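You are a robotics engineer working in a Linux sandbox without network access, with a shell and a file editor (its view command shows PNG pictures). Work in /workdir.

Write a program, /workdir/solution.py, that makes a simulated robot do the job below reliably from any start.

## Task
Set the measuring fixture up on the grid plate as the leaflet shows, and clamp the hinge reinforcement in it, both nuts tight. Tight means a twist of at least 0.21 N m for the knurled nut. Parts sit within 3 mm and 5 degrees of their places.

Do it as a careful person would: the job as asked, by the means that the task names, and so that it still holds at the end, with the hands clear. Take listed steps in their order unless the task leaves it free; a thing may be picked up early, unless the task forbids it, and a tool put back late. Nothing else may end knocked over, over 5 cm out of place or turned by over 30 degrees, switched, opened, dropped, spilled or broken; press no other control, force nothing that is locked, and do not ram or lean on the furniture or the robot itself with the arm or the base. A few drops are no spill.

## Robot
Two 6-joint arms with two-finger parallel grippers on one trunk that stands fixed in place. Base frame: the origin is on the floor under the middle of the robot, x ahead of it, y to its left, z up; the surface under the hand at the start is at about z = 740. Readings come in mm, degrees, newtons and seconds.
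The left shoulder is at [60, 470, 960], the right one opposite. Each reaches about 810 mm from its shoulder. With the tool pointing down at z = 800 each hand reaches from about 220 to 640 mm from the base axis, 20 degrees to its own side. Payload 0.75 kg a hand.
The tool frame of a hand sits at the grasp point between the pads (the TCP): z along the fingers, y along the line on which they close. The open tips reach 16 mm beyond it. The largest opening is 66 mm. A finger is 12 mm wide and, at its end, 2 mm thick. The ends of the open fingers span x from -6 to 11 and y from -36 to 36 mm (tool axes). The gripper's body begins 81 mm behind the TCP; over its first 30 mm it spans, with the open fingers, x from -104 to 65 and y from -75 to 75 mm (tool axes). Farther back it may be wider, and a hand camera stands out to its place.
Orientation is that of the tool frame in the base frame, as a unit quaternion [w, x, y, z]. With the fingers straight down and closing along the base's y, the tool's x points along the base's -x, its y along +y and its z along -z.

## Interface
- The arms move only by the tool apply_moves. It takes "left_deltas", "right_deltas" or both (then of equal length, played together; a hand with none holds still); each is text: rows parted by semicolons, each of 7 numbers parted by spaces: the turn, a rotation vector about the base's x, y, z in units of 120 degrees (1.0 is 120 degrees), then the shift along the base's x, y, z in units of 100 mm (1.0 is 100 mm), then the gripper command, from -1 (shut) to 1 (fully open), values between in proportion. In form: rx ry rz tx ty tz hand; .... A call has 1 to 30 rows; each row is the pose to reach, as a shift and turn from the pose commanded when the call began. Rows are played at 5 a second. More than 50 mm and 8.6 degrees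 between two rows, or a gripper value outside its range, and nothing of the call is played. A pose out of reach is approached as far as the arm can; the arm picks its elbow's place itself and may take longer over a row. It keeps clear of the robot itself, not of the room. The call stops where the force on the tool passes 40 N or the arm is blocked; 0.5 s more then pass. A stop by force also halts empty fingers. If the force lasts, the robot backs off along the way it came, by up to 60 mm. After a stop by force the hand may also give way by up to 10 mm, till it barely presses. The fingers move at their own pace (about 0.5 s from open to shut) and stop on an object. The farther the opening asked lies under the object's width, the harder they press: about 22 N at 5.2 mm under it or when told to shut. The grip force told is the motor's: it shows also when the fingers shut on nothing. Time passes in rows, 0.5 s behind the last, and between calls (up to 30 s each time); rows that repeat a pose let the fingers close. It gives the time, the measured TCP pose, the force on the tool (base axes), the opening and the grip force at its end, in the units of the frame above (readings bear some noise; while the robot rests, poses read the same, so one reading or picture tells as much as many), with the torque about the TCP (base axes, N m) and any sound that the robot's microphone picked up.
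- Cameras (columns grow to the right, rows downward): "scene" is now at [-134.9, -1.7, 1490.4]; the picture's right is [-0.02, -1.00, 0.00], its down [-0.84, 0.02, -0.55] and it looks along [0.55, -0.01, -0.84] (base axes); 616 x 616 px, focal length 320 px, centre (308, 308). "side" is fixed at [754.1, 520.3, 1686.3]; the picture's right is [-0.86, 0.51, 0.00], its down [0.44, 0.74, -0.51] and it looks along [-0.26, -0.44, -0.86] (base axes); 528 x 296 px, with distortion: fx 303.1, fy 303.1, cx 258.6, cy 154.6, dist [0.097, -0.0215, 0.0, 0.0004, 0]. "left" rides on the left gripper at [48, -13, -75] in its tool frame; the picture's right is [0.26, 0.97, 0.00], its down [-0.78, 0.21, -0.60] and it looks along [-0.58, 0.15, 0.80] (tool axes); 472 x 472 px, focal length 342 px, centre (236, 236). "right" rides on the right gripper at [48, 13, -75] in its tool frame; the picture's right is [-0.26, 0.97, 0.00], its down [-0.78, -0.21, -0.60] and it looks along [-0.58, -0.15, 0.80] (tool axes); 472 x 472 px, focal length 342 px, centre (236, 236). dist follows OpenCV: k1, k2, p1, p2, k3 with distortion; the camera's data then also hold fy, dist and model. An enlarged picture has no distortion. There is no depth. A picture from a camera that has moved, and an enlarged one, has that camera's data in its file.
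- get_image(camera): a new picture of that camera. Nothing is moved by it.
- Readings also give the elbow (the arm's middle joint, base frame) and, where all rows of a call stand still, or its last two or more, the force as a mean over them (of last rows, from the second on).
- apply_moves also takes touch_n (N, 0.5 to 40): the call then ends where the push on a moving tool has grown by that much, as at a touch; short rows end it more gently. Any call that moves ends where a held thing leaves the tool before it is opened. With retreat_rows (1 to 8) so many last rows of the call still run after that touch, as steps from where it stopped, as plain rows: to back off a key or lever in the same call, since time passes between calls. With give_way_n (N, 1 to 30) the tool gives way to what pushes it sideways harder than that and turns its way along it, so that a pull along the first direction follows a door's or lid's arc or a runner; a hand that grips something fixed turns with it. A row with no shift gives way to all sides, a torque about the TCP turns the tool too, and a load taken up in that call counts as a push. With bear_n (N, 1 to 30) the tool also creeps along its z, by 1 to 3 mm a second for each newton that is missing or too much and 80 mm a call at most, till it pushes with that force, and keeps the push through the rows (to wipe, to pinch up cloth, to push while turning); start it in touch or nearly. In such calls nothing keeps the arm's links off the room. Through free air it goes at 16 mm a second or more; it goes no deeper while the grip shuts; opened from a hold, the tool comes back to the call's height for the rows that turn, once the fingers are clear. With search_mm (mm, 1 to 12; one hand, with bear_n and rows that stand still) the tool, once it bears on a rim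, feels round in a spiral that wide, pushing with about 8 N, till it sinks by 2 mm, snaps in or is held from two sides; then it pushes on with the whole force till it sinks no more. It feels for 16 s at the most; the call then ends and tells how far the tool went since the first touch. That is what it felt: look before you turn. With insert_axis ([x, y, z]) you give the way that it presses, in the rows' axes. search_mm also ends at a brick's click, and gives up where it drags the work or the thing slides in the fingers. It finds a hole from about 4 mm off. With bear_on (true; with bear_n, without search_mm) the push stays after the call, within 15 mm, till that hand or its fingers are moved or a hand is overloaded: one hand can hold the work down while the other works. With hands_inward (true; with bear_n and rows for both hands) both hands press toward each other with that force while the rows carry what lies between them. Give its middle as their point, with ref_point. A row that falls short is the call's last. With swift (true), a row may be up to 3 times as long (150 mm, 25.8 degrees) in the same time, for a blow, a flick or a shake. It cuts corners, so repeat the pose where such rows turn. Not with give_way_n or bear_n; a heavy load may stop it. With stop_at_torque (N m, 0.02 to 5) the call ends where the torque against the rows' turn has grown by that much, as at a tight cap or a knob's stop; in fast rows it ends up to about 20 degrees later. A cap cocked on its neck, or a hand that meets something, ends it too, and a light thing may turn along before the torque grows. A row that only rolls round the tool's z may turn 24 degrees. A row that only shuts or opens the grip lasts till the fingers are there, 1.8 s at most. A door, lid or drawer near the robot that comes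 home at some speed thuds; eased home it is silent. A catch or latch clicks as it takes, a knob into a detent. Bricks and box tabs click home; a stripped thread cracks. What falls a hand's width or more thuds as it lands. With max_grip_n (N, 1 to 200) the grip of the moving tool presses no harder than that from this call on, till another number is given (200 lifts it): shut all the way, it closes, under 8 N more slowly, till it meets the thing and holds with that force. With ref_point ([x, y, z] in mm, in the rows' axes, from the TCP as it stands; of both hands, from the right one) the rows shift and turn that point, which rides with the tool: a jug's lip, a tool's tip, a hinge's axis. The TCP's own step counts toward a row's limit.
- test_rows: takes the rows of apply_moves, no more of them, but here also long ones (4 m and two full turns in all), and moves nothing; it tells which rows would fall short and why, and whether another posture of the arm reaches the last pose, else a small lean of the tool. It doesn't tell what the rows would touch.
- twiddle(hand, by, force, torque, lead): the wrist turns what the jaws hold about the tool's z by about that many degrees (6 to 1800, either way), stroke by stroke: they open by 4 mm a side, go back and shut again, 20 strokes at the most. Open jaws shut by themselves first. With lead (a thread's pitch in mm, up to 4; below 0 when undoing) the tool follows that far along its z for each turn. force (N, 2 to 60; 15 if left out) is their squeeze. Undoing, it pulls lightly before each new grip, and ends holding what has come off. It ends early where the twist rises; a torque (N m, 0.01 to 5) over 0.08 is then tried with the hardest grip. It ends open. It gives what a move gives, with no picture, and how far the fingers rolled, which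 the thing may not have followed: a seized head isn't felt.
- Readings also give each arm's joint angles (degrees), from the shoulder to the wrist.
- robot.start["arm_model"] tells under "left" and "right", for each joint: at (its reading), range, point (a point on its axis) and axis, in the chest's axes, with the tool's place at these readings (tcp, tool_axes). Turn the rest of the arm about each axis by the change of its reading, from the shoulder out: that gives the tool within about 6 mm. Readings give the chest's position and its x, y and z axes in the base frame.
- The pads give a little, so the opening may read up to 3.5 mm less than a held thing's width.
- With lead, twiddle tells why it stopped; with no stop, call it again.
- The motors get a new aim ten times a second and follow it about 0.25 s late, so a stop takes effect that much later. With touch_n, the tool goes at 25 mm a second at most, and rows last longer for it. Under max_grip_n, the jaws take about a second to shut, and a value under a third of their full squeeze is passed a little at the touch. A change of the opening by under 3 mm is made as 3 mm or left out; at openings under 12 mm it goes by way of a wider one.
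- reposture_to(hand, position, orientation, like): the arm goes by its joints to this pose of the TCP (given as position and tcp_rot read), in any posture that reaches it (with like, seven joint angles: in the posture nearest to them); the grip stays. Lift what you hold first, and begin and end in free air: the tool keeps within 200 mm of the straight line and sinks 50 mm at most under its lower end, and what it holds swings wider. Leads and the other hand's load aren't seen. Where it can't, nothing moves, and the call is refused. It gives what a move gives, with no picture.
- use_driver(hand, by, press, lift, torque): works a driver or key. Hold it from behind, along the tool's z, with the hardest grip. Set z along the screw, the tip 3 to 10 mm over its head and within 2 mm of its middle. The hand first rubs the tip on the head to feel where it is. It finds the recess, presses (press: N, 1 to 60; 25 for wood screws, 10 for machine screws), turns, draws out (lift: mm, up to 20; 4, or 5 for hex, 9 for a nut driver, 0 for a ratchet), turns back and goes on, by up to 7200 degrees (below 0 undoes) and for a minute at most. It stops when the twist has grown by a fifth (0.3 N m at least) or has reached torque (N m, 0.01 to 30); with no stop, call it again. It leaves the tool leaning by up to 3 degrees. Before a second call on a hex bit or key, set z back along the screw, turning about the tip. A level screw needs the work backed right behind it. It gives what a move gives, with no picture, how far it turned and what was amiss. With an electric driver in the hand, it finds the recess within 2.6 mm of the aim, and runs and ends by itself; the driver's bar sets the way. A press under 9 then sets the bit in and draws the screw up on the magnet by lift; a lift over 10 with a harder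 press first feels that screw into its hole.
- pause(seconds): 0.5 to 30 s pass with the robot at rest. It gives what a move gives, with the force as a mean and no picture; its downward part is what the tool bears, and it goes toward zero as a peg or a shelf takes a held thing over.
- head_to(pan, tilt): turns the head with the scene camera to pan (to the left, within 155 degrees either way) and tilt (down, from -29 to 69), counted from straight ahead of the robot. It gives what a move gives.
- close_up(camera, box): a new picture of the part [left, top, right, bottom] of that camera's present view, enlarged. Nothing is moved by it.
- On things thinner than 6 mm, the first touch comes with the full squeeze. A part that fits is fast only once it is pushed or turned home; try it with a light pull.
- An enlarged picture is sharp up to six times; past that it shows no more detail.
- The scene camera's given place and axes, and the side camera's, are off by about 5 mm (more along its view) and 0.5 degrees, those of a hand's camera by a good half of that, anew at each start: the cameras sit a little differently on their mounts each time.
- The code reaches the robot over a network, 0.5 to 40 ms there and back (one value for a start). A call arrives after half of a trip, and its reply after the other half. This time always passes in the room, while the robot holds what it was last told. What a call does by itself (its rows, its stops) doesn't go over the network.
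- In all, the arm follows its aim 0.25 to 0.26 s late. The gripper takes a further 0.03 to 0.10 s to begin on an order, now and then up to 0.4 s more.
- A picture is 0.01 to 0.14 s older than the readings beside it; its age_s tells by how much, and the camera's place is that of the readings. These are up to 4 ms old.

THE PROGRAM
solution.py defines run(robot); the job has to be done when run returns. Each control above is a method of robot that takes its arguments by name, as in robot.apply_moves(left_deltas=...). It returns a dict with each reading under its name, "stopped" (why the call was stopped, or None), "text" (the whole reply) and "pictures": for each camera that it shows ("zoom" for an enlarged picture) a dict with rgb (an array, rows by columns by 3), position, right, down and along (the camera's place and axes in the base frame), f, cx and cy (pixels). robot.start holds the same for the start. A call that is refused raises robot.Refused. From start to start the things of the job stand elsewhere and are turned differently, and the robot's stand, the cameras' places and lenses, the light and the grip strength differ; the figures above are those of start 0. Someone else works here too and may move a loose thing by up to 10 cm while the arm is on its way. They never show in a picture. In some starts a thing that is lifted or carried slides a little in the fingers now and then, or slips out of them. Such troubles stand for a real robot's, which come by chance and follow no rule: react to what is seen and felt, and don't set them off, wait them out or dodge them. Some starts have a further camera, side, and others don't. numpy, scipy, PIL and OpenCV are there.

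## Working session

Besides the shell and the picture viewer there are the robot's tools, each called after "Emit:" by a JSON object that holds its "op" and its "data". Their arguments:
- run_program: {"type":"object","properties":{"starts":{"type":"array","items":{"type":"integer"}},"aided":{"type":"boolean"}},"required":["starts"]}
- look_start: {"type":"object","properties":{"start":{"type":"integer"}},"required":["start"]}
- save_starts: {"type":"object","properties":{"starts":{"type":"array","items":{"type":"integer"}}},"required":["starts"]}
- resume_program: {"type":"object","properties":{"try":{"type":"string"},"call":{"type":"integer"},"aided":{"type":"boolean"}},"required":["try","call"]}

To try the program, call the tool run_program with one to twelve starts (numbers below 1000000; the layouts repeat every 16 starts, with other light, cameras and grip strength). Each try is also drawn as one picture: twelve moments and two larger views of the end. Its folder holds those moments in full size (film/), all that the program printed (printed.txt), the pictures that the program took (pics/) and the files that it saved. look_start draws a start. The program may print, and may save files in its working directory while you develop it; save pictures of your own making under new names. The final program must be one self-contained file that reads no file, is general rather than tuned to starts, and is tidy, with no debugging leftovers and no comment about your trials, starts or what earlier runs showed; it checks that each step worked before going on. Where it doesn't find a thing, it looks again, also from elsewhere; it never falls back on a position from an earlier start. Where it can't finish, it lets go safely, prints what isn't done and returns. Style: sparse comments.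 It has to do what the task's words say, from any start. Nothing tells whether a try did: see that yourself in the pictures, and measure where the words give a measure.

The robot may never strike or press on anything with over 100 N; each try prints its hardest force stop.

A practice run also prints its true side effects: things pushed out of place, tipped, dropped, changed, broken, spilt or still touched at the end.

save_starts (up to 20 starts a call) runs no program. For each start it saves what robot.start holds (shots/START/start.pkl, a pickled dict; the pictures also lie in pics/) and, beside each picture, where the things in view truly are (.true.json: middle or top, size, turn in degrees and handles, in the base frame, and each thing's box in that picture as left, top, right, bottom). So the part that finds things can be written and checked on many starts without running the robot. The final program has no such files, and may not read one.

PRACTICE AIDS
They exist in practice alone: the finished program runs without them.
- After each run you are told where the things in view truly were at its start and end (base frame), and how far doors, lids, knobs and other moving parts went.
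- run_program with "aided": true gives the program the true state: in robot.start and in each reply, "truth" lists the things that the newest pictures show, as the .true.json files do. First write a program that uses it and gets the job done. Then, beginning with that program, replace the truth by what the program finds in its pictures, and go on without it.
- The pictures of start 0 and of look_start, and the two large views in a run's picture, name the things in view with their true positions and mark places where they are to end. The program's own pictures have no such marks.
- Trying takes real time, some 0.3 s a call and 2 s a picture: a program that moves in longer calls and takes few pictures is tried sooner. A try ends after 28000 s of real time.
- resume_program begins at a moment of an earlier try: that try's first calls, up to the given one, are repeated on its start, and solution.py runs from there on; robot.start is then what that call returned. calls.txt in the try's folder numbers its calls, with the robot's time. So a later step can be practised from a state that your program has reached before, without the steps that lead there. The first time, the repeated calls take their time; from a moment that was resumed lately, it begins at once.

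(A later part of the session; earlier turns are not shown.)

```bash
cd /workdir && cat src/c_arm.py src/h_cell.py
```

```text
# ---------------------------------------------------------------- moving the soft arms

LIMITS = np.array([[-170, 170], [-100, 69.7], [34, 172], [-170, 170], [6, 123], [-172, 172]])
SPARE = np.array([3, 0.8, 4, 5, 3, 4])
PLAY = np.array([0.12, 0.54, 0.38, 0.08, 0.17, 0.1])
SAG = np.array([0, -0.198, -0.1, -1, -0.5, 0])
YIELD = np.array([0, -0.39, 0, -1, -1.9, 0])
OPEN = 66.0


class Trouble(Exception):
    """A step did not go as planned."""


class Surprise(Trouble):
    """A closer look calls for a new plan."""


class Absent(Trouble):
    """A part is not seen in its place."""


class Stuck(Trouble):
    """No way to go on is seen."""


def within_limits(q, spare=0):
    return ((q >= LIMITS[:, 0] + spare) & (q <= LIMITS[:, 1] - spare)).all(-1)


def strain(q):
    """How awkward a posture is; endless beyond the limits."""
    shoulder, elbow, roll, pitch, spin = np.moveaxis(q[..., 1:], -1, 0)
    cost = ((np.maximum(shoulder - 64, 0) / 4) ** 2 + (np.maximum(68 - elbow, 0) / 14) ** 2 + (roll / 90) ** 2
            + (np.maximum(30 - pitch, 0) / 16) ** 2 + (np.maximum(pitch - 95, 0) / 25) ** 2 + (spin / 140) ** 2)
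    return np.where(within_limits(q), cost, np.inf)


def joint_line(hand, start, goal, step=40.0):
    """Joint angles after start up to the goal, eased in and out, about step mm a row at most."""
    probe = [fk(hand, start + (goal - start) * t) for t in np.linspace(0, 1, 7)]
    length = max(max(norm(b.p - a.p), 5.4 * norm(turn_of(b.R @ a.R.T))) for a, b in zip(probe, probe[1:]))
    count = int(np.ceil(max(6 * length, 4 * abs(goal - start).max(), 1) / step))
    paces = np.r_[0.5, np.ones(count - 1), 0.5] if count > 1 else np.ones(1)
    return [start + (goal - start) * t for t in np.cumsum(paces) / paces.sum()]


class Arm:
    """One arm. Its commands lead the wanted joint angles by the joints' friction and sag."""

    def __init__(self, rig, hand):
        self.rig, self.hand = rig, hand
        self.opening, self.burden, self.setbacks = OPEN, 0.0, []
        self.read(rig.robot.start)
        self.aim, self.adrift = fk(hand, self.q), True

    def read(self, reply):
        self.q = read_joints(reply, self.hand)
        self.gap = float(reply[self.hand + "_finger_gap"])
        self.squeeze = float(reply[self.hand + "_grasp_force"])
        self.force, self.moment = (np.array(reply[self.hand + name]) for name in ("_wrist_force", "_moment"))

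    @property
    def tool(self):
        return self.rig.calibration.tool(self.hand, self.q)

    def joints(self, pose, spare=0):
        q = self.rig.calibration.joints(self.hand, pose)
        return q if within_limits(q, spare) else None

    def misgivings(self, p, R):
        """A cost for tool poses like those at which something went wrong."""
        return sum(2.5 * (norm(p - pose.p) < 50) * np.exp(((R * pose.R).sum((-1, -2)) - 3) / 0.1) for pose in self.setbacks)

    def lead(self, q, way):
        torques, burden = gravity_torques(self.hand, q), -0.00981 * self.burden * np.degrees(jacobian(self.hand, q)[2])
        return q + SAG * torques + YIELD * burden + way * (PLAY + [0, 0.088 * torques[1], 0, 0, 0, 0])

    def drags(self, start, goal):
        """Whether the stretched arm draws back, in which its friction reads almost as a collision."""
        return goal[1] < start[1] and start[2] < min(goal[2], 50 + 70 * self.burden)

    def by_turns(self, start, goal):
        """Joint angles at which to stop on the way, so that the shoulder lifts before the elbow bends."""
        if not self.drags(start, goal):
            return []
        share = min(1, (51 + 70 * self.burden - start[2]) / (goal[2] - start[2]))
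        bent = start + share * (goal - start)
        lifted = bent + [0, -0.6, start[2] - bent[2] - 0.4, 0, 0, 0]
        lifted[4] += bent[2] - start[2]
        return [np.clip(lifted, *LIMITS.T), bent]

    def anchor(self, q=None):
        """Goes by the joints to q, which also makes the commanded pose known again."""
        q = self.lead(self.q if q is None else q, 0)
        self.aim, self.adrift = fk(self.hand, q), False
        x, y, z, w = Rotation.from_matrix(self.aim.R).as_quat()
        self.rig.call("reposture_to", hand=self.hand, position=self.aim.p.tolist(),
                      orientation=[float(w), float(x), float(y), float(z)], like=np.insert(q, 2, 0).tolist())

    def send(self, poses, openings=None, **options):
        """Plays commanded poses as rows; returns why the robot stopped, or None."""
        rows = list(zip(poses, openings or [self.opening] * len(poses)))
        for batch in (rows[k:k + 30] for k in range(0, len(rows), 30)):
            text = "; ".join(" ".join(f"{v:.6f}" for v in (*turn_of(pose.R @ self.aim.R.T) / 120,
                                                           *(pose.p - self.aim.p) / 100, 2 * opening / OPEN - 1))
                             for pose, opening in batch)
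            reply = self.rig.call("apply_moves", **{self.hand + "_deltas": text}, **options)
            self.aim = batch[-1][0]
            if reply["stopped"] or "out of reach" in reply["text"]:
                self.adrift = True
                trace("STOP out of reach", self.q) if not reply["stopped"] else None  # dev
                return reply["stopped"] or "out of reach"
        return None

    def follow(self, path, **options):
        """Goes through these joint angles; returns why the robot stopped, or None."""
        if self.adrift:
            self.anchor()
        poses, at, way = [self.aim], self.q, np.zeros(6)
        for q in path:
            moving = abs(q - at) > 0.03
            way, at = np.where(moving, np.sign(q - at), way), np.where(moving, q, at)
            last, pose = poses[-1], fk(self.hand, self.lead(q, way))
            spin = turn_of(pose.R @ last.R.T)
            count = max(1, int(np.ceil(max(norm(pose.p - last.p) / 49, norm(spin) / 8.4))))
            poses += [Pose(last.p + (pose.p - last.p) * t, turn(spin * t) @ last.R) for t in np.arange(1, count + 1) / count]
        return self.send(poses[1:], **options)

    def through(self, poses):
        path = [self.joints(pose) for pose in poses]
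        if any(q is None for q in path):
            raise Trouble("the %s hand cannot reach" % self.hand)
        return path

    def line(self, goal, step=12.0):
        """Joint angles along the straight way of the tool to the goal."""
        start = self.tool
        spin = turn_of(goal.R @ start.R.T)
        count = int(np.ceil(max(norm(goal.p - start.p), 4 * norm(spin), 0.1) / step))
        return self.through(Pose(start.p + (goal.p - start.p) * t, turn(spin * t) @ start.R)
                            for t in np.arange(1, count + 1) / count)

    def glide(self, goal, step=12.0):
        for pace in (step, 2.0, 1.0):
            start, path = self.q, self.line(goal, pace)
            if not self.follow(path):
                return
            if not self.drags(start, path[-1]):
                break
        raise Trouble("the %s hand was stopped" % self.hand)

    def hoist(self, height):
        """Raises the tool; a stretched arm lets it drift outward, with the elbow still."""
        goal = self.tool.raised(height)
        q, out = self.joints(goal), unit((goal.p - SHOULDER[self.hand]) * [1, 1, 0])
        if q is not None and self.drags(self.q, q):
            rate = np.linalg.solve(jacobian(self.hand, q), np.r_[out, 0, 0, 0])[2]
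            goal = goal.shifted(out * np.clip((self.q[2] - 0.3 - q[2]) / rate, 0, 0.35 * height))
        self.glide(goal, 6)

    def shift(self, by, step=4.0):
        """Moves the command without a turn, which the arm follows most truly; returns why it stopped, or None."""
        count = max(1, int(np.ceil(norm(by) / step)))
        return self.send([self.aim.shifted(by * t) for t in np.arange(1, count + 1) / count])

    def settle(self, goal, point, way, within=0.7):
        """Comes to the goal along a way, and anew until a point of the tool lies true across that way."""
        bias = np.zeros(3)
        for attempt in range(6):
            for back in (9, 14, 19, 24):
                self.glide(goal.shifted(bias - back * way), 8)
                if (goal(point) - self.tool(point)) @ way > 4:
                    break
            self.glide(goal.shifted(bias), 3)
            miss = across(goal(point) - self.tool(point), way)
            trace("settle", miss)  # dev
            if norm(miss) < within + 0.12 * attempt:
                break
            bias += 0.6 * miss

    def advance(self, point, goal, way, press=3.0):
        """Takes a point of the tool along a way as far as the goal, unless the command runs press mm ahead.

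        Returns the way left and that lead."""
        lead = 0.0
        for _ in range(12):
            ahead = (goal - self.tool(point)) @ way
            if ahead < 0.6 or lead > press:
                break
            step = np.clip(ahead, 1.1, 4.5)
            stopped = self.shift(step * way, 2.3)
            lead = press + 1 if stopped else max(0.0, lead + step - ahead + (goal - self.tool(point)) @ way)
        return (goal - self.tool(point)) @ way, lead

    def grip(self, *openings):
        """Takes the jaws through these openings."""
        openings = [min(opening, OPEN) for opening in openings + openings[-1:]]
        self.opening = openings[-1]
        self.send([self.aim] * len(openings), openings)


class Rig:
    """The robot with its two arms and its cameras."""

    def __init__(self, robot):
        self.robot = robot
        self.calibration = Calibration(Pose())
        self.arms = {hand: Arm(self, hand) for hand in SIDE}
        self.lenses = {name: View(picture) for name, picture in robot.start["pictures"].items()}

    def call(self, name, **arguments):
        try:
            reply = getattr(self.robot, name)(**arguments)
        except self.robot.Refused as refusal:
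            raise Trouble("the robot refused: %s" % refusal) from refusal
        if "left_position" in reply:
            for arm in self.arms.values():
                arm.read(reply)
        return reply

    def camera(self, name):
        if name in SIDE:
            return self.arms[name].tool * self.calibration.mount(name)
        return self.lenses[name].pose

    def picture(self, name):
        view = View(self.call("get_image", camera=name)["pictures"][name])
        if name in SIDE:
            view.pose = self.camera(name)
        return view

    def close_up(self, name, points, margin=10.0, most=6.0):
        """An enlarged picture of what lies within margin mm of the points."""
        lens, pose = self.lenses[name], self.camera(name)
        points = np.reshape(points, (-1, 3))
        uv = lens.project(points, pose)
        extra = margin * lens.f / max(pose.local(points)[:, 2].min(), 30)
        side = lens.size.min()
        half = np.clip(np.ptp(uv, axis=0).max() / 2 + extra, side / most / 2, side / 2)
        if half > 0.45 * side and name in SIDE:
            return self.picture(name)
        middle = np.clip((uv.min(0) + uv.max(0)) / 2 + 0.5, half, lens.size - half)
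        reply = self.call("close_up", camera=name, box=np.r_[middle - half, middle + half].tolist())
        view = View(reply["pictures"]["zoom"])
        view.pose = pose
        return view


# ---------------------------------------------------------------- what stands where

PARK = {hand: ik(hand, np.array([250, 520 * side, 1020]), tool_axes(15 * side, 0)) for hand, side in SIDE.items()}


def looking(hand, target, distance, azimuth, elevation, roll=0):
    """The tool's pose at which the hand's camera looks at a target."""
    axes = rz(azimuth) @ ry(elevation) @ np.array([[0.0, 0, 1], [1, 0, 0], [0, 1, 0]]) @ rz(roll)
    return Pose(target - distance * axes[:, 2], axes) * CAMERA[hand].inv()


def calibration_postures(hand, plate, count=9):
    """Postures as unlike as can be, all with a good view of the plate; the safest comes first."""
    options = []
    for distance, swing, elevation, roll in itertools.product((200, 260, 330), (-45, 0, 45), (35, 55, 75), (-70, 0, 70)):
        pose = looking(hand, plate([-15, 30 * SIDE[hand], 0]), distance, azimuth_from(hand, plate.p) + swing, elevation, roll)
        q = ik(hand, pose.p, pose.R)
        if within_limits(q, 4 * SPARE) and q[4] > 18 and pose(EXTREMES)[:, 2].min() > 875 and pose.p[0] < plate.p[0] + 60:
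            options.append((elevation - 0.2 * (abs(roll) + abs(swing)) + 0.01 * distance, q))
    Q = np.array([q for _, q in sorted(options, key=lambda option: -option[0])])
    chosen = [0]
    while len(chosen) < min(count, len(Q)):
        chosen.append(int(np.argmax(norm((Q[:, None] - Q[chosen]) * [3, 2, 2, 1, 1.5, 1]).min(1))))
    order = [chosen.pop(0)]
    while chosen:
        order.append(chosen.pop(int(np.argmin(norm(Q[chosen] - Q[order[-1]])))))
    return Q[order]


def best_view(views, point):
    return max(views, key=lambda view: min(*view.project(point), *(view.size - view.project(point))) / view.f)


class Cell:
    """The things on the table, kept up to date by looking."""

    def __init__(self, robot):
        self.rig, self.things, self.ghosts, self.colours = Rig(robot), [], [], {}
        self.arms = self.rig.arms

    @property
    def plate(self):
        return self.rig.calibration.plate

    def others(self, *left_out):
        return [thing for thing in self.things if thing not in left_out]

    def go(self, arm, q, load=None, without=()):
        if arm.follow(route(arm, q, self.others(*without), load)):
            raise Trouble("the %s arm was stopped on its way" % arm.hand)

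    def park(self, but=None):
        for hand, arm in self.arms.items():
            if hand != but and abs(arm.q - PARK[hand]).max() > 4:
                try:
                    self.go(arm, PARK[hand])
                except Trouble:
                    arm.glide(arm.tool.shifted(UP * 40 + 15 * unit((SHOULDER[hand] - arm.tool.p) * [1, 1, 0])))
                    self.go(arm, PARK[hand])

    def close_up(self, camera, points, margin):
        view = self.rig.close_up(camera, points, margin)
        view.grey, view.table = self.colours[camera]
        view.shade, view.glare = (0.45, 0.85) if camera in SIDE else (0.0, 0.0)
        return view

    def find_plate(self):
        for pan, tilt in ((0, 50), (0, 44), (12, 50), (-12, 50)):
            self.rig.call("head_to", pan=pan, tilt=tilt)
            self.rig.lenses["scene"] = self.rig.picture("scene")
            view = self.rig.close_up("scene", box((390, 670), (-330, 330), (PLATE_TOP,)), 0)
            plate = match_grid(view, np.array([530, 0, PLATE_TOP]), np.arange(-10, 11, 2), 220, 21)[0]
            if plate is not None and self.aim_scene(plate):
                return plate
        raise Trouble("the plate was not found")

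    def aim_scene(self, plate):
        """Takes the scene camera's true place and colours from the plate."""
        view = self.rig.close_up("scene", plate(HOLES), 40)
        if sight_plate(view, plate, 40) is None:
            return False
        self.rig.lenses["scene"].pose = view.pose
        self.colours["scene"] = plate_tone(view, plate), table_tone(view, plate)
        return True

    def set_fixtures(self):
        plate = self.plate
        view = self.close_up("scene", plate(box((100, 480), (-330, 330), (-20, 200))), 0)
        self.things = [Thing(PLATE, plate, placed=True), *(Thing(STUD, plate * Pose(top), placed=True) for top in STUDS.values()),
                       locate(LEAFLET, plate * Pose([200, 0, -20]), view, 160, np.arange(-14, 15))]

    def calibrate(self, arm):
        calibration, colours = self.rig.calibration, []
        for q in calibration_postures(arm.hand, self.plate):
            self.go(arm, q)
            view = self.rig.picture(arm.hand)
            holes = sight_plate(view, self.plate, 70 if len(colours) < 3 else 15)
            if holes is not None and holes.sum() >= 8:
                calibration.add(arm.hand, arm.q, view, holes)
                calibration.solve()
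                colours.append((plate_tone(view, self.plate), table_tone(view, self.plate)))
        if len(colours) < 4:
            raise Trouble("the %s camera does not see the plate" % arm.hand)
        self.colours[arm.hand] = np.median(colours, axis=0)
        self.park()

    def prepare(self):
        for hand, arm in self.arms.items():
            arm.anchor(PARK[hand])
        self.rig.calibration.plate = self.find_plate()
        self.set_fixtures()
        for arm in self.arms.values():
            self.calibrate(arm)
        self.aim_scene(self.plate)
        self.set_fixtures()
        for shape, xy in RACKS.items():
            self.things.append(Thing(shape, self.plate * Pose([*xy, -20])))
            self.find_rack(self.things[-1], 30)
        self.survey()

    def find_rack(self, rack, swing):
        view = self.close_up("scene", rack.pose(rack.shape.corners), 130)
        rough = locate(rack.shape, rack.pose, view, 120, np.arange(-swing, swing + 1, 3))
        rack.pose = locate(rack.shape, rough.pose, view, 6, np.arange(-3, 4)).pose

    def missing(self):
        return [shape for shape, count in PARTS.items() for _ in range(count - sum(t.shape is shape for t in self.things))]

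    def tiles(self):
        return [self.close_up("scene", box((x - 155, x + 155), (y - 160, y + 160), (750,)), 25)
                for x in (330, 640) for y in (-480, -160, 160, 480)]

    def gone(self, thing, views):
        """Whether the views show that a thing is no longer in its place."""
        known, view = self.others(thing), best_view(views, thing.middle)
        if thing.vouched or share_shown(thing, view, [other for other in known if other.distance(thing.middle) < 400]) < 0.5:
            return False
        seen = judge(thing.shape, thing.pose, view, known)
        return seen.score < 0.22 or norm(seen.middle - thing.middle) > 9

    def forget(self, thing):
        self.things = self.others(thing)

    def survey(self):
        """Looks over the whole table from the head, and finds what is missing or has moved."""
        views = self.tiles()
        for thing in [thing for thing in self.things if thing.shape in (*PARTS, *RACKS) and self.gone(thing, views)]:
            trace("gone", thing.shape.name, thing.middle)  # dev
            if thing.shape in RACKS:
                self.find_rack(thing, 45)
            elif not thing.placed:
                self.forget(thing)
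            elif HINGE not in self.missing():
                self.verify(thing)
        found = discover(views, self.missing(), self.things)
        ghosts = [thing for thing in found if any(norm(thing.middle - ghost) < 4 for ghost in self.ghosts)]
        if ghosts:
            found = discover(views, self.missing(), self.things + ghosts)
        trace("found", len(found), len(ghosts), [(t.shape.name, t.middle, round(t.pose.lean)) for t in found if len(found) < 5])  # dev
        self.things += found
        for thing in found:
            if thing.score < 0.5:
                self.verify(thing)

    def refresh(self):
        """Parks the arms and makes sure that all is where it is believed to be."""
        self.park()
        views = [self.close_up("scene", box((260, 800), (y - 230, y + 230), (750,)), 0) for y in (-400, 0, 400)]
        if self.missing() or any(self.gone(thing, views) for thing in self.things if thing.shape in (*PARTS, *RACKS)):
            self.survey()

    def face(self, thing, distances=(170, 230, 300)):
        """Takes a hand's camera to where it sees a thing best; returns the hand, and what else it sees."""
        obstacles, options = Obstacles(self.things), []
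        near = [other for other in self.others(thing) if other.distance(thing.middle) < 300]
        for hand, distance, swing, elevation in itertools.product(SIDE, distances, (-50, -25, 0, 25, 50), (30, 45, 60, 75, 90)):
            tool = looking(hand, thing.middle, distance, azimuth_from(hand, thing.middle) + swing, elevation)
            q, lens = self.arms[hand].joints(tool, SPARE), copy.copy(self.rig.lenses[hand])
            if q is not None and obstacles.clearance(hand_bodies(hand, tool, OPEN), 30) > 25:
                lens.pose = tool * CAMERA[hand]
                shown = share_shown(thing, lens, near + jaws(tool, OPEN) + [Thing(BODY, Pose())])
                options.append((shown - 0.02 * strain(q) - distance / 1500 - abs(elevation - 55) / 300, hand, q))
        if not options:
            raise Trouble("no hand gets a view of the %s" % thing.shape.name)
        _, hand, q = max(options, key=lambda option: option[0])
        arm = self.arms[hand]
        self.park(but=hand)
        arm.opening = OPEN
        self.go(arm, q)
        return hand, self.others(thing) + jaws(arm.tool, arm.gap)

    def inspect(self, thing, guesses=()):
        """The thing as a hand's camera sees it, near its pose or near one of the guesses; None if it is not there."""
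        hand, known = self.face(thing)
        view = self.close_up(hand, np.vstack([pose(thing.shape.corners) for pose in (thing.pose, *guesses)]), 8)
        seen = max((find_near(Thing(thing.shape, pose), view, known, 3 + 5 * (thing.shape is HINGE)) for pose in (thing.pose, *guesses)),
                   key=lambda guess: guess.score)
        trace("inspect", thing.shape.name, seen.middle - thing.middle, wrap(seen.pose.yaw - thing.pose.yaw), seen.score, view=view, things=[seen])  # dev
        return seen if seen.score > SEEN else None

    def disown(self, thing):
        """Forgets a part that is not there, whatever the head's camera makes of that place."""
        self.forget(thing)
        self.ghosts.append(thing.middle)

    def verify(self, thing):
        """Keeps a doubtful part only if a close look shows it."""
        guesses = [thing.pose.raised(rise) for rise in (-6, -3, 3) if thing.placed]
        guesses += [thing.pose * Pose(R=rz(yaw)) for yaw in range(-40, 41, 10) if thing.shape is FINGER]
        thing.vouched = self.inspect(thing, guesses) is not None
        if not thing.vouched:
            self.disown(thing)

    def search(self):
        """Looks for the missing parts all over the table with the hands' cameras."""
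        spots = box((260, 480, 720), (-520, -260, 0, 260, 520), (TABLE,))
        for spot in sorted(spots, key=lambda spot: norm(spot - (self.ghosts or [self.plate.p])[-1])):
            if not self.missing():
                break
            with contextlib.suppress(Trouble):
                hand, known = self.face(Thing(NUT, Pose([*spot[:2], level_under(spot, self.things)])), (300, 360))
                view = self.close_up(hand, spot, 1000)
                for propped in (False, True):
                    for rough in discover([view], self.missing(), known, 0.25, propped):
                        seen = find_near(rough, self.close_up(hand, rough.pose(rough.shape.corners), 10), known, 5)
                        trace("searched", propped, seen.shape.name, seen.middle, rough.score, seen.score, view=view, things=[seen])  # dev
                        if seen.score > 0.45:
                            self.things.append(Thing(seen.shape, seen.pose if propped else rough.pose, depth=seen.depth, vouched=True))
                            known.append(self.things[-1])
```

```bash
cd /workdir && cat src/g_plan.py
```

```text
# ---------------------------------------------------------------- keeping clear

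HOVER = 60.0
JAW_PLAY = 12.0
SWEEP = {hand: Shape("sweep", [Solid(np.vstack([solid.corners, solid.corners - UP * HOVER])) for solid in palm.solids[:4]],
                     step=4.0) for hand, palm in PALM.items()}


def hand_bodies(hand, tool, gap, palms=PALM):
    return jaws(tool, gap) + [Thing(palms[hand], tool)]


class Obstacles:
    def __init__(self, things):
        self.bulky = [thing for thing in things if thing.shape.step >= 3] + [Thing(BODY, Pose())]
        self.points = np.vstack([thing.pose(thing.shape.skin) for thing in things if thing.shape.step < 3] + [UP])

    def clearance(self, bodies, least=25.0, table=True):
        """The least gap between the bodies and these things, if it is under least."""
        for body in bodies:
            skin = body.pose(body.shape.skin)
            low, high = skin.min(0) - least, skin.max(0) + least
            near = self.points[((self.points > low) & (self.points < high)).all(1)]
            gaps = [body.distance(near).min()] if len(near) else []
            gaps += [thing.distance(skin).min() for thing in self.bulky
                     if thing.distance(body.middle) < body.shape.size + least]
            least = min([least] + gaps + [skin[:, 2].min() - TABLE] * table)
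            if least < 0:
                break
        return least


def route(arm, goal, things, load=None):
    """Joint angles that take the hand, and what it holds, clear of the things to the goal."""
    hand, calibration, obstacles = arm.hand, arm.rig.calibration, Obstacles(things)
    if goal is None:
        raise Trouble("the %s hand cannot reach" % hand)

    def room(q):
        tool = calibration.tool(hand, q)
        bodies = hand_bodies(hand, tool, arm.gap) + ([Thing(load.shape, tool * load.pose)] if load else [])
        return tool.p, obstacles.clearance(bodies)

    ends, checked = [room(arm.q), room(goal)], {}

    def line(a, b, step):
        stops = [a, *arm.by_turns(a, b), b]
        return [q for start, end in zip(stops, stops[1:]) for q in joint_line(hand, start, end, step)]

    def clear(a, b, wanted):
        key = (a.tobytes(), b.tobytes(), wanted)
        if key not in checked:
            checked[key] = all(gap >= min(wanted, *(own - 1.5 + wanted / 130 * norm(at - end) for end, own in ends))
                               for at, gap in map(room, line(a, b, 14)))
        return checked[key]

    def detours(q):
        tool = calibration.tool(hand, q)
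        back = unit((SHOULDER[hand] - tool.p) * [1, 1, 0])
        vias = [(rise + pull, arm.joints(tool.shifted(UP * rise + back * pull), SPARE))
                for rise, pull in ((30, 4), (60, 10), (100, 20), (60, 60), (150, 40), (110, 130), (220, 100), (170, 220))]
        return [(0, q)] + [via for via in vias if via[1] is not None]

    pairs = sorted(itertools.product(detours(arm.q), detours(goal)), key=lambda pair: pair[0][0] + pair[1][0])
    for wanted, ((_, first), (_, second)) in itertools.product((20, 12, 6), pairs):
        legs = [(a, b) for a, b in ((arm.q, first), (second, goal), (first, second)) if a is not b]
        if all(clear(a, b, wanted) for a, b in legs):
            stops = [arm.q, first, second, goal]
            return [q for a, b in zip(stops, stops[1:]) if a is not b for q in line(a, b, 24 if load else 40) + [b]]
    raise Trouble("no clear way for the %s hand" % hand)


# ---------------------------------------------------------------- ways to hold a part

TIP = np.array([2.5, 0, 16])
PAD_FACE = Solid(np.vstack([box((-2, 7), (-1, 1), (15,)), box((-9, 13), (-1, 1), (-12,))]))
EXTREMES = np.vstack([box((-2, 7), (-13, 13), (16,)), box((-112,), (-24, 24), (-92,)), box((-23, 23), (-75, 75), (-72,)),
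                      box((56,), (-12, 12), (-69,)), box((65,), (-12, 12), (-82,))])


@dataclass(eq=False)
class Hold:
    tool: Pose
    width: float
    cost: float


def handles(shape):
    """Where the jaws can close: their turn about z, the width, the middle plane's touching points, anchors, cost."""
    def barrel(width, low, high, cost=0.0):
        anchors = [high - 2, high - 5, low + 2] if high - low < 12 else [high - 5, high - 13, (low + high) / 2 - 3, low + 6]
        return 0, width, box((0,), (0,), np.arange(low + 0.5, high)), box((0,), (0,), anchors), cost

    if shape is FINGER:
        return [(0, 22, box(np.arange(-45.5, 0), (0,), np.arange(0.5, 10)), box((-38, -24, -10), (0,), (6.5, 9)), 0)]
    if shape is HINGE:
        return [(90, 24, box((0,), np.arange(-12.5, 25), np.arange(2.5, 17)), box((0,), (-5, 4, 15), (10, 14)), 0),
                (0, 44, box(np.arange(-8.5, 9), (6,), np.arange(2.5, 17)), box((-4, 0, 4), (6,), (10, 14)), 0.3)]
    if shape is SPHERE:
        return [barrel(18, 14, 31), (0, 25, box((-3, 3), (0,), (56, 62)), box((0,), (0,), (59,)), 0.3)]
    return [barrel(*{GOLD: (22, 14, 43), BLUE: (22, 14, 63), PAD: (18, 10, 19.5), PIN: (18, 10, 20), NUT: (28, 4, 15.5),
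                     BLACK_SPACER: (20, 1, 41), WHITE_SPACER: (20, 1, 61)}[shape])]


def bearing_span(points):
    """Over what length the pads bear on these points, given in the tool's frame."""
    touching = points[PAD_FACE.distance(points * [1, 0, 1]) < 0]
    return 3.5 * norm(touching.std(0)) if len(touching) > 2 else 0


@functools.cache
def holds_of(shape):
    """Holds in the part's frame; those of a turned part are tried at all spins about its axis."""
    turned, holds = isinstance(shape, Turned), []
    tilts, flips = (range(-180, 180, 5), (0,)) if turned else (range(-60, 61, 5), (0, 180))
    for yaw, width, face, anchors, cost in handles(shape):
        depths = (3, 8, 11, 13.5) if shape in (PAD, PIN, NUT) else (3, 9, 13)
        for flip, tilt, anchor, depth in itertools.product(flips, tilts, anchors, depths):
            R = tool_axes(yaw + flip, tilt)
            tool = Pose(anchor - R @ [2.5, 0, depth], R)
            if abs(tilt) <= 60 and anchor[2] == anchors[:, 2].max() and np.ptp(face[:, 2]) > 7:
                tool = tool.raised(max(0, face[:, 2].min() + 2 - tool(EXTREMES[:4])[:, 2].min()))
            span = bearing_span(tool.local(face))
            skin = shape.skin[abs(tool.local(shape.skin)[:, 1]) > width / 2 + 0.3]
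            bodies = [(jaw, skin) for jaw in jaws(tool, width) + jaws(tool, width + JAW_PLAY) if len(skin)]
            bodies += [(Thing(palm, tool), shape.skin) for palm in PALM.values()]
            if span >= 4.5 and all(body.distance(points).min() > 1.5 for body, points in bodies):
                lever = norm(np.cross(anchor - shape.middle, UP)) / 30
                holds.append(Hold(tool, width, cost + (6 / span) ** 2 + (depth / 25) ** 2 + lever ** 2))
    return holds


def spins_of(shape):
    return np.array([rz(spin) for spin in (range(0, 360, 10) if isinstance(shape, Turned) else (0,))])


# ---------------------------------------------------------------- planning a part's way

BLOCKED = 9.0


@dataclass(eq=False)
class Stop:
    """Where a part is taken, or let go to sink by drop; it comes free of it when raised by depth.

    A part that lies askew by some degrees is turned into this pose by the closing jaws.
    With shove, the part is not let go here but moved on by that much, to push another one."""
    pose: Pose
    depth: float = 0.0
    toll: float = 0.0
    drop: float = 0.0
    seats: tuple = ()
    skew: float = 0.0
    shove: np.ndarray = None
    shoved: Thing = None

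    @property
    def seat(self):
        return self.pose.raised(-self.drop)

    def opening(self, width):
        return min(OPEN, width + JAW_PLAY + 0.5 * abs(self.skew))


@dataclass(eq=False)
class Leg:
    hand: str
    hold: Hold
    pick: Pose
    place: Pose
    start: Stop
    stop: Stop


@dataclass(eq=False)
class Way:
    """The legs of a part, the room that they need, and the loose parts that stand in it."""
    cost: float
    part: Thing
    legs: list = ()
    room: list = ()
    blockers: list = ()


def split_loose(things):
    return [thing for thing in things if not thing.loose], [thing for thing in things if thing.loose]


class Planner:
    """Finds the cheapest chain of picks and placings, checking clearances only where they matter."""

    def __init__(self, rig, part, things, holds=None):
        self.rig, self.part, self.shape = rig, part, part.shape
        self.things = [thing for thing in things if thing is not part]
        self.holds, self.spins = holds or holds_of(part.shape), spins_of(part.shape)
        self.R = self.spins @ np.array([hold.tool.R for hold in self.holds])[:, None]
        self.p = np.einsum("sij,hj->hsi", self.spins, [hold.tool.p for hold in self.holds])
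        self.hold_costs = np.array([hold.cost for hold in self.holds])
        self.costs, self.least, self.confirmed, self.surroundings = {}, {}, set(), {}

    def rate(self, stop):
        """Lower bounds on the cost of each hand, hold and spin at a stop."""
        if stop not in self.costs:
            down = -self.R[..., 2] @ stop.pose.R[2]
            sideways = abs(self.R[..., 1] @ stop.pose.R[2])
            able = (down > 0.45) & (sideways < 0.45)
            R, p = stop.pose.R @ self.R[able], stop.pose(self.p[able])
            floor = stop.pose(self.shape.corners)[:, 2].min() + (stop.depth if self.shape in PEGS else 0)
            heights = R[:, 2] @ EXTREMES.T + p[:, 2:]
            height = heights[:, :4].min(1) - floor
            fixed = 2.2 * (1 - down[able]) + 8 * sideways[able] ** 2 + (np.maximum(3.5 - height, 0) / 2.5) ** 2
            fixed[(height < 1.3) | (heights[:, 4:].min(1) < TABLE + 2)] = np.inf
            self.costs[stop] = np.full((2, *able.shape), np.inf, np.float32)
            for k, hand in enumerate(SIDE):
                self.costs[stop][k][able] = fixed + strain(ik(hand, p, R)) + self.rig.arms[hand].misgivings(p, R)
            self.least[stop] = self.costs[stop].min(2)
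        return self.least[stop]

    def approach(self, stop, hand, tool, width):
        """The cost of the tight spots at this pose, the pose from which the open hand best comes in, and its bodies."""
        arm, best = self.rig.arms[hand], (np.inf, None, [])
        tools = [tool.shifted(stop.shove * t) for t in (0, 0.33, 0.67, 1)] if stop.shoved else [tool]
        if any(arm.joints(pose, SPARE) is None for pose in tools + [tool.raised(stop.depth + 16)]):
            return best
        if stop not in self.surroundings:
            near = [thing for thing in self.things if thing.distance(stop.pose.p) < 330]
            seats = [thing for thing in near if thing in stop.seats or thing.shape is PLATE]
            fixed, loose = split_loose([thing for thing in near if thing not in seats])
            self.surroundings[stop] = Obstacles(seats + [self.part] * bool(stop.skew)), Obstacles(fixed), Obstacles(loose)
        seats, fixed, loose = self.surroundings[stop]
        for cost, palms, hover in ((0.7, PALM, tool.raised(0.8 * HOVER)), (0, SWEEP, tool * Pose(-UP * HOVER))):
            bodies = [body for pose in tools for body in hand_bodies(hand, pose, stop.opening(width), palms)]
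            gap = fixed.clearance(bodies, 8, table=False)
            if gap < 2 or seats.clearance(bodies[:2], 2) < 1 or seats.clearance(bodies[2:], 4) < 3:
                break
            spare = loose.clearance(bodies, 9, table=False)
            cost += (8 - gap) ** 2 / 12 + (BLOCKED if spare < 3 else (9 - spare) ** 2 / 10)
            if cost < best[0] and arm.joints(hover, SPARE) is not None:
                best = cost, hover, bodies
        return best

    def tool(self, stop, k, h):
        spin = self.costs[stop][k, h].argmin()
        return stop.pose * Pose(self.p[h, spin], self.R[h, spin]), spin

    def confirm(self, stop, k, h):
        """Checks the best spin of a hold; True if that was done before."""
        tool, spin = self.tool(stop, k, h)
        if (stop, k, h, spin) in self.confirmed:
            return True
        self.confirmed.add((stop, k, h, spin))
        self.costs[stop][k, h, spin] += self.approach(stop, list(SIDE)[k], tool, self.holds[h].width)[0]
        self.least[stop][k, h] = self.costs[stop][k, h].min()
        return False

    def best_at(self, stops, limit=np.inf, hand=None):
        """The cheapest way to hold the part at one of the stops: its cost, and a leg that ends there."""
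        barred = np.array([[0 if hand in (None, own) else np.inf] for own in SIDE])
        costs = np.array([self.rate(stop) + stop.toll + self.hold_costs + barred for stop in stops])
        while costs.size and costs.min() < limit:
            s, k, h = np.unravel_index(costs.argmin(), costs.shape)
            if self.confirm(stops[s], k, h):
                return costs[s, k, h], Leg(list(SIDE)[k], self.holds[h], None, self.tool(stops[s], k, h)[0], None, stops[s])
            costs[s, k, h] = self.least[stops[s]][k, h] + stops[s].toll + self.hold_costs[h]
        return np.inf, None

    def cheapest(self, stops, table, first, last):
        """The best chain by the bounds as they stand: its cost and its (from, hand and hold, to).

        The stops before first are starts, those from last on are goals."""
        tolls, own = np.array([stop.toll for stop in stops]), np.tile(self.hold_costs, 2)
        sources, arrive, best, steps = np.arange(first), tolls, (np.inf, 0, 0), []
        while len(sources) and len(steps) < 4:
            leaving = table[sources] + arrive[sources, None]
            totals = table + (leaving.min(0) + own)
            steps.append((totals.argmin(1), sources[leaving.argmin(0)]))
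            arrive = totals.min(1) + tolls
            best = min(best, (arrive[last:].min(), len(steps), last + arrive[last:].argmin()))
            sources = first + np.flatnonzero(arrive[first:last] < best[0])
        chain, at = [], best[2]
        for chosen, sources in steps[:best[1]][::-1]:
            chain.insert(0, (sources[chosen[at]], chosen[at], at))
            at = chain[0][0]
        return best[0], chain

    def search(self, starts, stations, goals, limit=np.inf):
        """The best way that costs less than the limit."""
        stops = starts + stations + goals
        table = np.array([self.rate(stop).ravel() for stop in stops])
        for _ in range(900 if goals else 0):
            cost, chain = self.cheapest(stops, table, len(starts), len(starts + stations))
            if not cost < limit:
                break
            ends = [(s, *divmod(column, len(self.holds))) for a, column, b in chain for s in (a, b)]
            if all([self.confirm(stops[s], k, h) for s, k, h in ends]):
                tools = [self.tool(stops[s], k, h)[0] for s, k, h in ends]
                return self.way(cost, [Leg(list(SIDE)[k], self.holds[h], *tools[2 * n:2 * n + 2], stops[a], stops[b])
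                                       for n, ((a, k, h), (b, _, _)) in enumerate(zip(ends[::2], ends[1::2]))])
            for s, k, h in ends:
                for near in np.argsort(self.least[stops[s]][k] + self.hold_costs)[:5].tolist() + [h] * 8:
                    if np.isfinite(self.least[stops[s]][k, near]):
                        self.confirm(stops[s], k, near)
                table[s] = self.least[stops[s]].ravel()
        return Way(np.inf, self.part)

    def way(self, cost, legs):
        room = [body for leg in legs for stop, tool in ((leg.start, leg.pick), (leg.stop, leg.place))
                for body in self.approach(stop, leg.hand, tool, leg.hold.width)[2]]
        room += [Thing(self.shape, stop.pose.raised(rise)) for leg in legs for rise in (0, 20)
                 for stop in [leg.stop] + [leg.start] * bool(leg.start.skew)]
        room = [Thing(body.shape, body.pose, placed=True) for body in room]
        blockers = [thing for thing in self.things if thing.loose and Obstacles([thing]).clearance(room, 4, table=False) < 3]
        return Way(cost, self.part, legs, room, blockers)


def with_room(shape, stops, things, least):
    """The stops at which the part keeps clear of what is fixed; a loose part in its way costs a toll."""
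    fixed, loose = map(Obstacles, split_loose(things))
    kept = []
    for stop in stops:
        bodies = [Thing(shape, stop.pose.raised(rise)) for rise in (stop.depth + 10 * bool(stop.depth), 30)]
        if fixed.clearance(bodies, least + 1, table=False) > least:
            spare = loose.clearance(bodies + [Thing(shape, stop.pose)], 12, table=False)
            stop.toll += BLOCKED if spare < 3 else (12 - spare) ** 2 / 20
            kept.append(stop)
    return kept


def starts_of(part, things):
    """The part as it lies, end for end if that looks the same, and as the jaws could turn it."""
    shape, poses = part.shape, [part.pose]
    if shape in REVERSIBLE and isinstance(shape, Turned):
        poses.append(part.pose * Pose(UP * shape.height, rx(180)))
    stops = [Stop(pose, part.depth, seats=tuple(thing for thing in things if part.depth and thing.placed
                                                and thing.distance(part.pose.p) < 12)) for pose in poses]
    if part.depth or (isinstance(shape, Turned) and not 45 < part.pose.lean < 135):
        return stops
    pivot = part.pose(handles(shape)[0][2].mean(0))
    skewed = [Stop(pose.turned(rz(skew), pivot), toll=1.5 + (skew / 16) ** 2, skew=skew)
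              for pose in poses for skew in (-30, -22, -12, 12, 22, 30)]
    return stops + with_room(shape, skewed, [thing for thing in things if thing is not part], 3)


def free_spots(shape, things, count):
    """Well spread places on the table with room for a part and a hand around it, and how good each is."""
    spots = box(np.arange(280, 650, 25), np.arange(-550, 551, 25), (TABLE,))
    room = np.min([thing.distance(spots + UP * z) for thing in things for z in (10, 35)], axis=0) - shape.size
    room = np.minimum(room, spots[:, 0] - 235 - shape.size)
    reach = np.array([norm(spots[:, :2] - shoulder[:2]) for shoulder in SHOULDER.values()])
    merit = np.minimum(room, 55) - 0.3 * np.maximum(reach.max(0) - 560, 0).clip(0, 100) - 0.3 * abs(reach.min(0) - 480)
    chosen = []
    for k in np.argsort(-merit):
        if room[k] > 12 and all(norm(spots[k] - spots[other]) > 70 for other in chosen):
            chosen.append(k)
    return [(spots[k], ((55 - min(room[k], 55)) / 30) ** 2) for k in chosen[:count]]


def table_stops(shape, things, count=4):
    """Places on the table where a part may be put down."""
    if shape is HINGE:
        spots = [(spot, 0) for spot in box(np.arange(290, 600, 40), np.arange(-480, 481, 40), (TABLE,))
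                 if min(thing.distance(spot + 10 * UP) for thing in things if not thing.loose) > 45]
        ways = [(rz(yaw), 4.0) for yaw in range(0, 360, 20)]
    elif shape is FINGER:
        spots, ways = free_spots(shape, things, count), [(rz(yaw), 4.0) for yaw in range(0, 360, 15)]
    else:
        spots = free_spots(shape, things, count)
        ways = [(np.eye(3), 6.0 if shape in PEGS else 4.0)] + [(rz(yaw) @ lying(shape), 8.0) for yaw in range(0, 360, 30)]
    return with_room(shape, [Stop(resting(shape, R, spot, TABLE), toll=toll + cramped)
                             for spot, cramped in spots for R, toll in ways], things, 8)


def hole_stops(shape, things, plate):
    """The plate's holes that the fixture does not need."""
    needed = np.vstack([*RINGS.values(), GRID[3, [1, 4]]])
    return with_room(shape, [Stop(plate * Pose(hole - UP * PEGS[shape]), PEGS[shape], 4.0)
                             for hole in HOLES if shape in PEGS and norm(needed - hole).min() > 1], things, 8)


def plan(rig, part, things, goals):
    """The best way for a part to one of the goals, if need be by way of places where it is taken anew."""
    planner, others = Planner(rig, part, things), [thing for thing in things if thing is not part]
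    starts = starts_of(part, things)
    if planner.best_at(starts)[1] is None:
        return Way(np.inf, part)
    direct = planner.search(starts, [], goals)
    if direct.cost < 7.5:
        return direct
    stations = table_stops(part.shape, others) + hole_stops(part.shape, others, rig.calibration.plate)
    return min(direct, planner.search(starts, stations, goals, direct.cost), key=lambda way: way.cost)


def shoves(rig, part, things):
    """For each way that takes a part to where a hand can take it: its cost and its first stretch."""
    obstacles, found = Obstacles([thing for thing in things if thing is not part]), []
    planner, least = Planner(rig, part, things, holds_of(part.shape)[::2]), min(6, obstacles.clearance([part], table=False) - 1)
    for way in circle(1, count=24)[1:]:
        options = [(np.inf, 0)]
        for distance in range(20, 190, 20):
            moved = part.pose.shifted(way * distance)
            if obstacles.clearance([Thing(part.shape, moved)], 7, table=False) < least or moved.p[0] > 850:
                break
            if distance / 60 < min(options)[0]:
                options.append((planner.best_at([Stop(moved)], 8)[0] * 1.5 + distance / 60, distance))
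        cost, distance = min(options)
        found += [(cost, way * min(distance, 60))] * bool(np.isfinite(cost))
    return found


def plan_nudge(rig, part, things, shifts):
    """The best way to push a part that no hand can take with the shut fingertips."""
    skin = part.pose(part.shape.skin)
    level, options = skin[:, 2].min(), []
    low = skin[skin[:, 2] < level + 16] - part.middle
    R = np.array([tool_axes(azimuth, tilt) for azimuth in range(0, 360, 15) for tilt in (0, 15, 30, 40, 50)])
    tips = R @ TIP - UP * (3.5 + 4.5 * abs(R[:, 2, :1]))
    for (cost, by), share, run_up, hand in itertools.product(shifts, (0, -0.45, 0.45, -0.8, 0.8), (9, 15), SIDE):
        way = unit(by)
        side = np.cross(UP, way)
        aside = share * abs(low @ side).max()
        touched = low[abs(low @ side - aside) < 4]
        if len(touched):
            start = np.r_[(part.middle + aside * side + way * ((touched @ way).min() - run_up))[:2], level]
            p, shove = start - tips, by + way * (run_up - 3)
            costs = cost + 3 * share ** 2 + run_up / 30 + 1 + R[:, 2, 2] + rig.arms[hand].misgivings(p, R)
            costs += np.maximum(strain(ik(hand, p, R)), strain(ik(hand, p + shove, R)))
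            options += [(costs[k], hand, Pose(p[k], R[k]), shove) for k in np.argsort(costs)[:12] if np.isfinite(costs[k])]
    obstacles, own = Obstacles([thing for thing in things if thing is not part]), Obstacles([part])
    for cost, hand, tool, shove in sorted(options, key=lambda option: option[0]):
        down, along = [tool.raised(rise) for rise in (0, 20, 45)], [tool.shifted(shove * t) for t in (0.33, 0.67, 1)]
        poses = down + along + [along[-1].raised(45)]
        if (all(obstacles.clearance(hand_bodies(hand, pose, 0), 2) >= 2 for pose in poses)
                and all(own.clearance(hand_bodies(hand, pose, 0), 2) >= 2 for pose in down)
                and all(rig.arms[hand].joints(pose, SPARE) is not None for pose in poses)):
            return Way(cost, part, [Leg(hand, None, tool, tool, None, Stop(part.pose, shove=shove, shoved=part))])
    return Way(np.inf, part)


def plan_shove(rig, part, things):
    """The best way to push a part that no hand can take; beyond the fingertips' reach, with a tall part held by its top."""
    points, shifts = part.pose(part.shape.skin), shoves(rig, part, things)
    best = plan_nudge(rig, part, things, shifts)
    centre = part.pose(key_point(part.shape)) * [1, 1, 0] + UP * (TABLE + 4)
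    for pusher in things:
        if pusher.loose and pusher is not part and pusher.shape in (WHITE_SPACER, BLUE, SPHERE):
            goals = []
            for (cost, by), aside in itertools.product(shifts, (0, -6, 6)):
                way, side = unit(by), np.cross(UP, unit(by))
                behind = points[abs((points - centre) @ side - aside) < 11]
                start = centre + aside * side + way * (((behind - centre) @ way).min() - 17)
                goals.append(Stop(Pose(start), toll=cost + 5 + abs(aside) / 3, shove=by + 7 * way, shoved=part))
            goals = with_room(pusher.shape, goals, [thing for thing in things if thing not in (part, pusher)], 4)
            found = Planner(rig, pusher, things).search(starts_of(pusher, things), [], goals, best.cost)
            best = found if found.legs and not found.blockers else best
    return best
```

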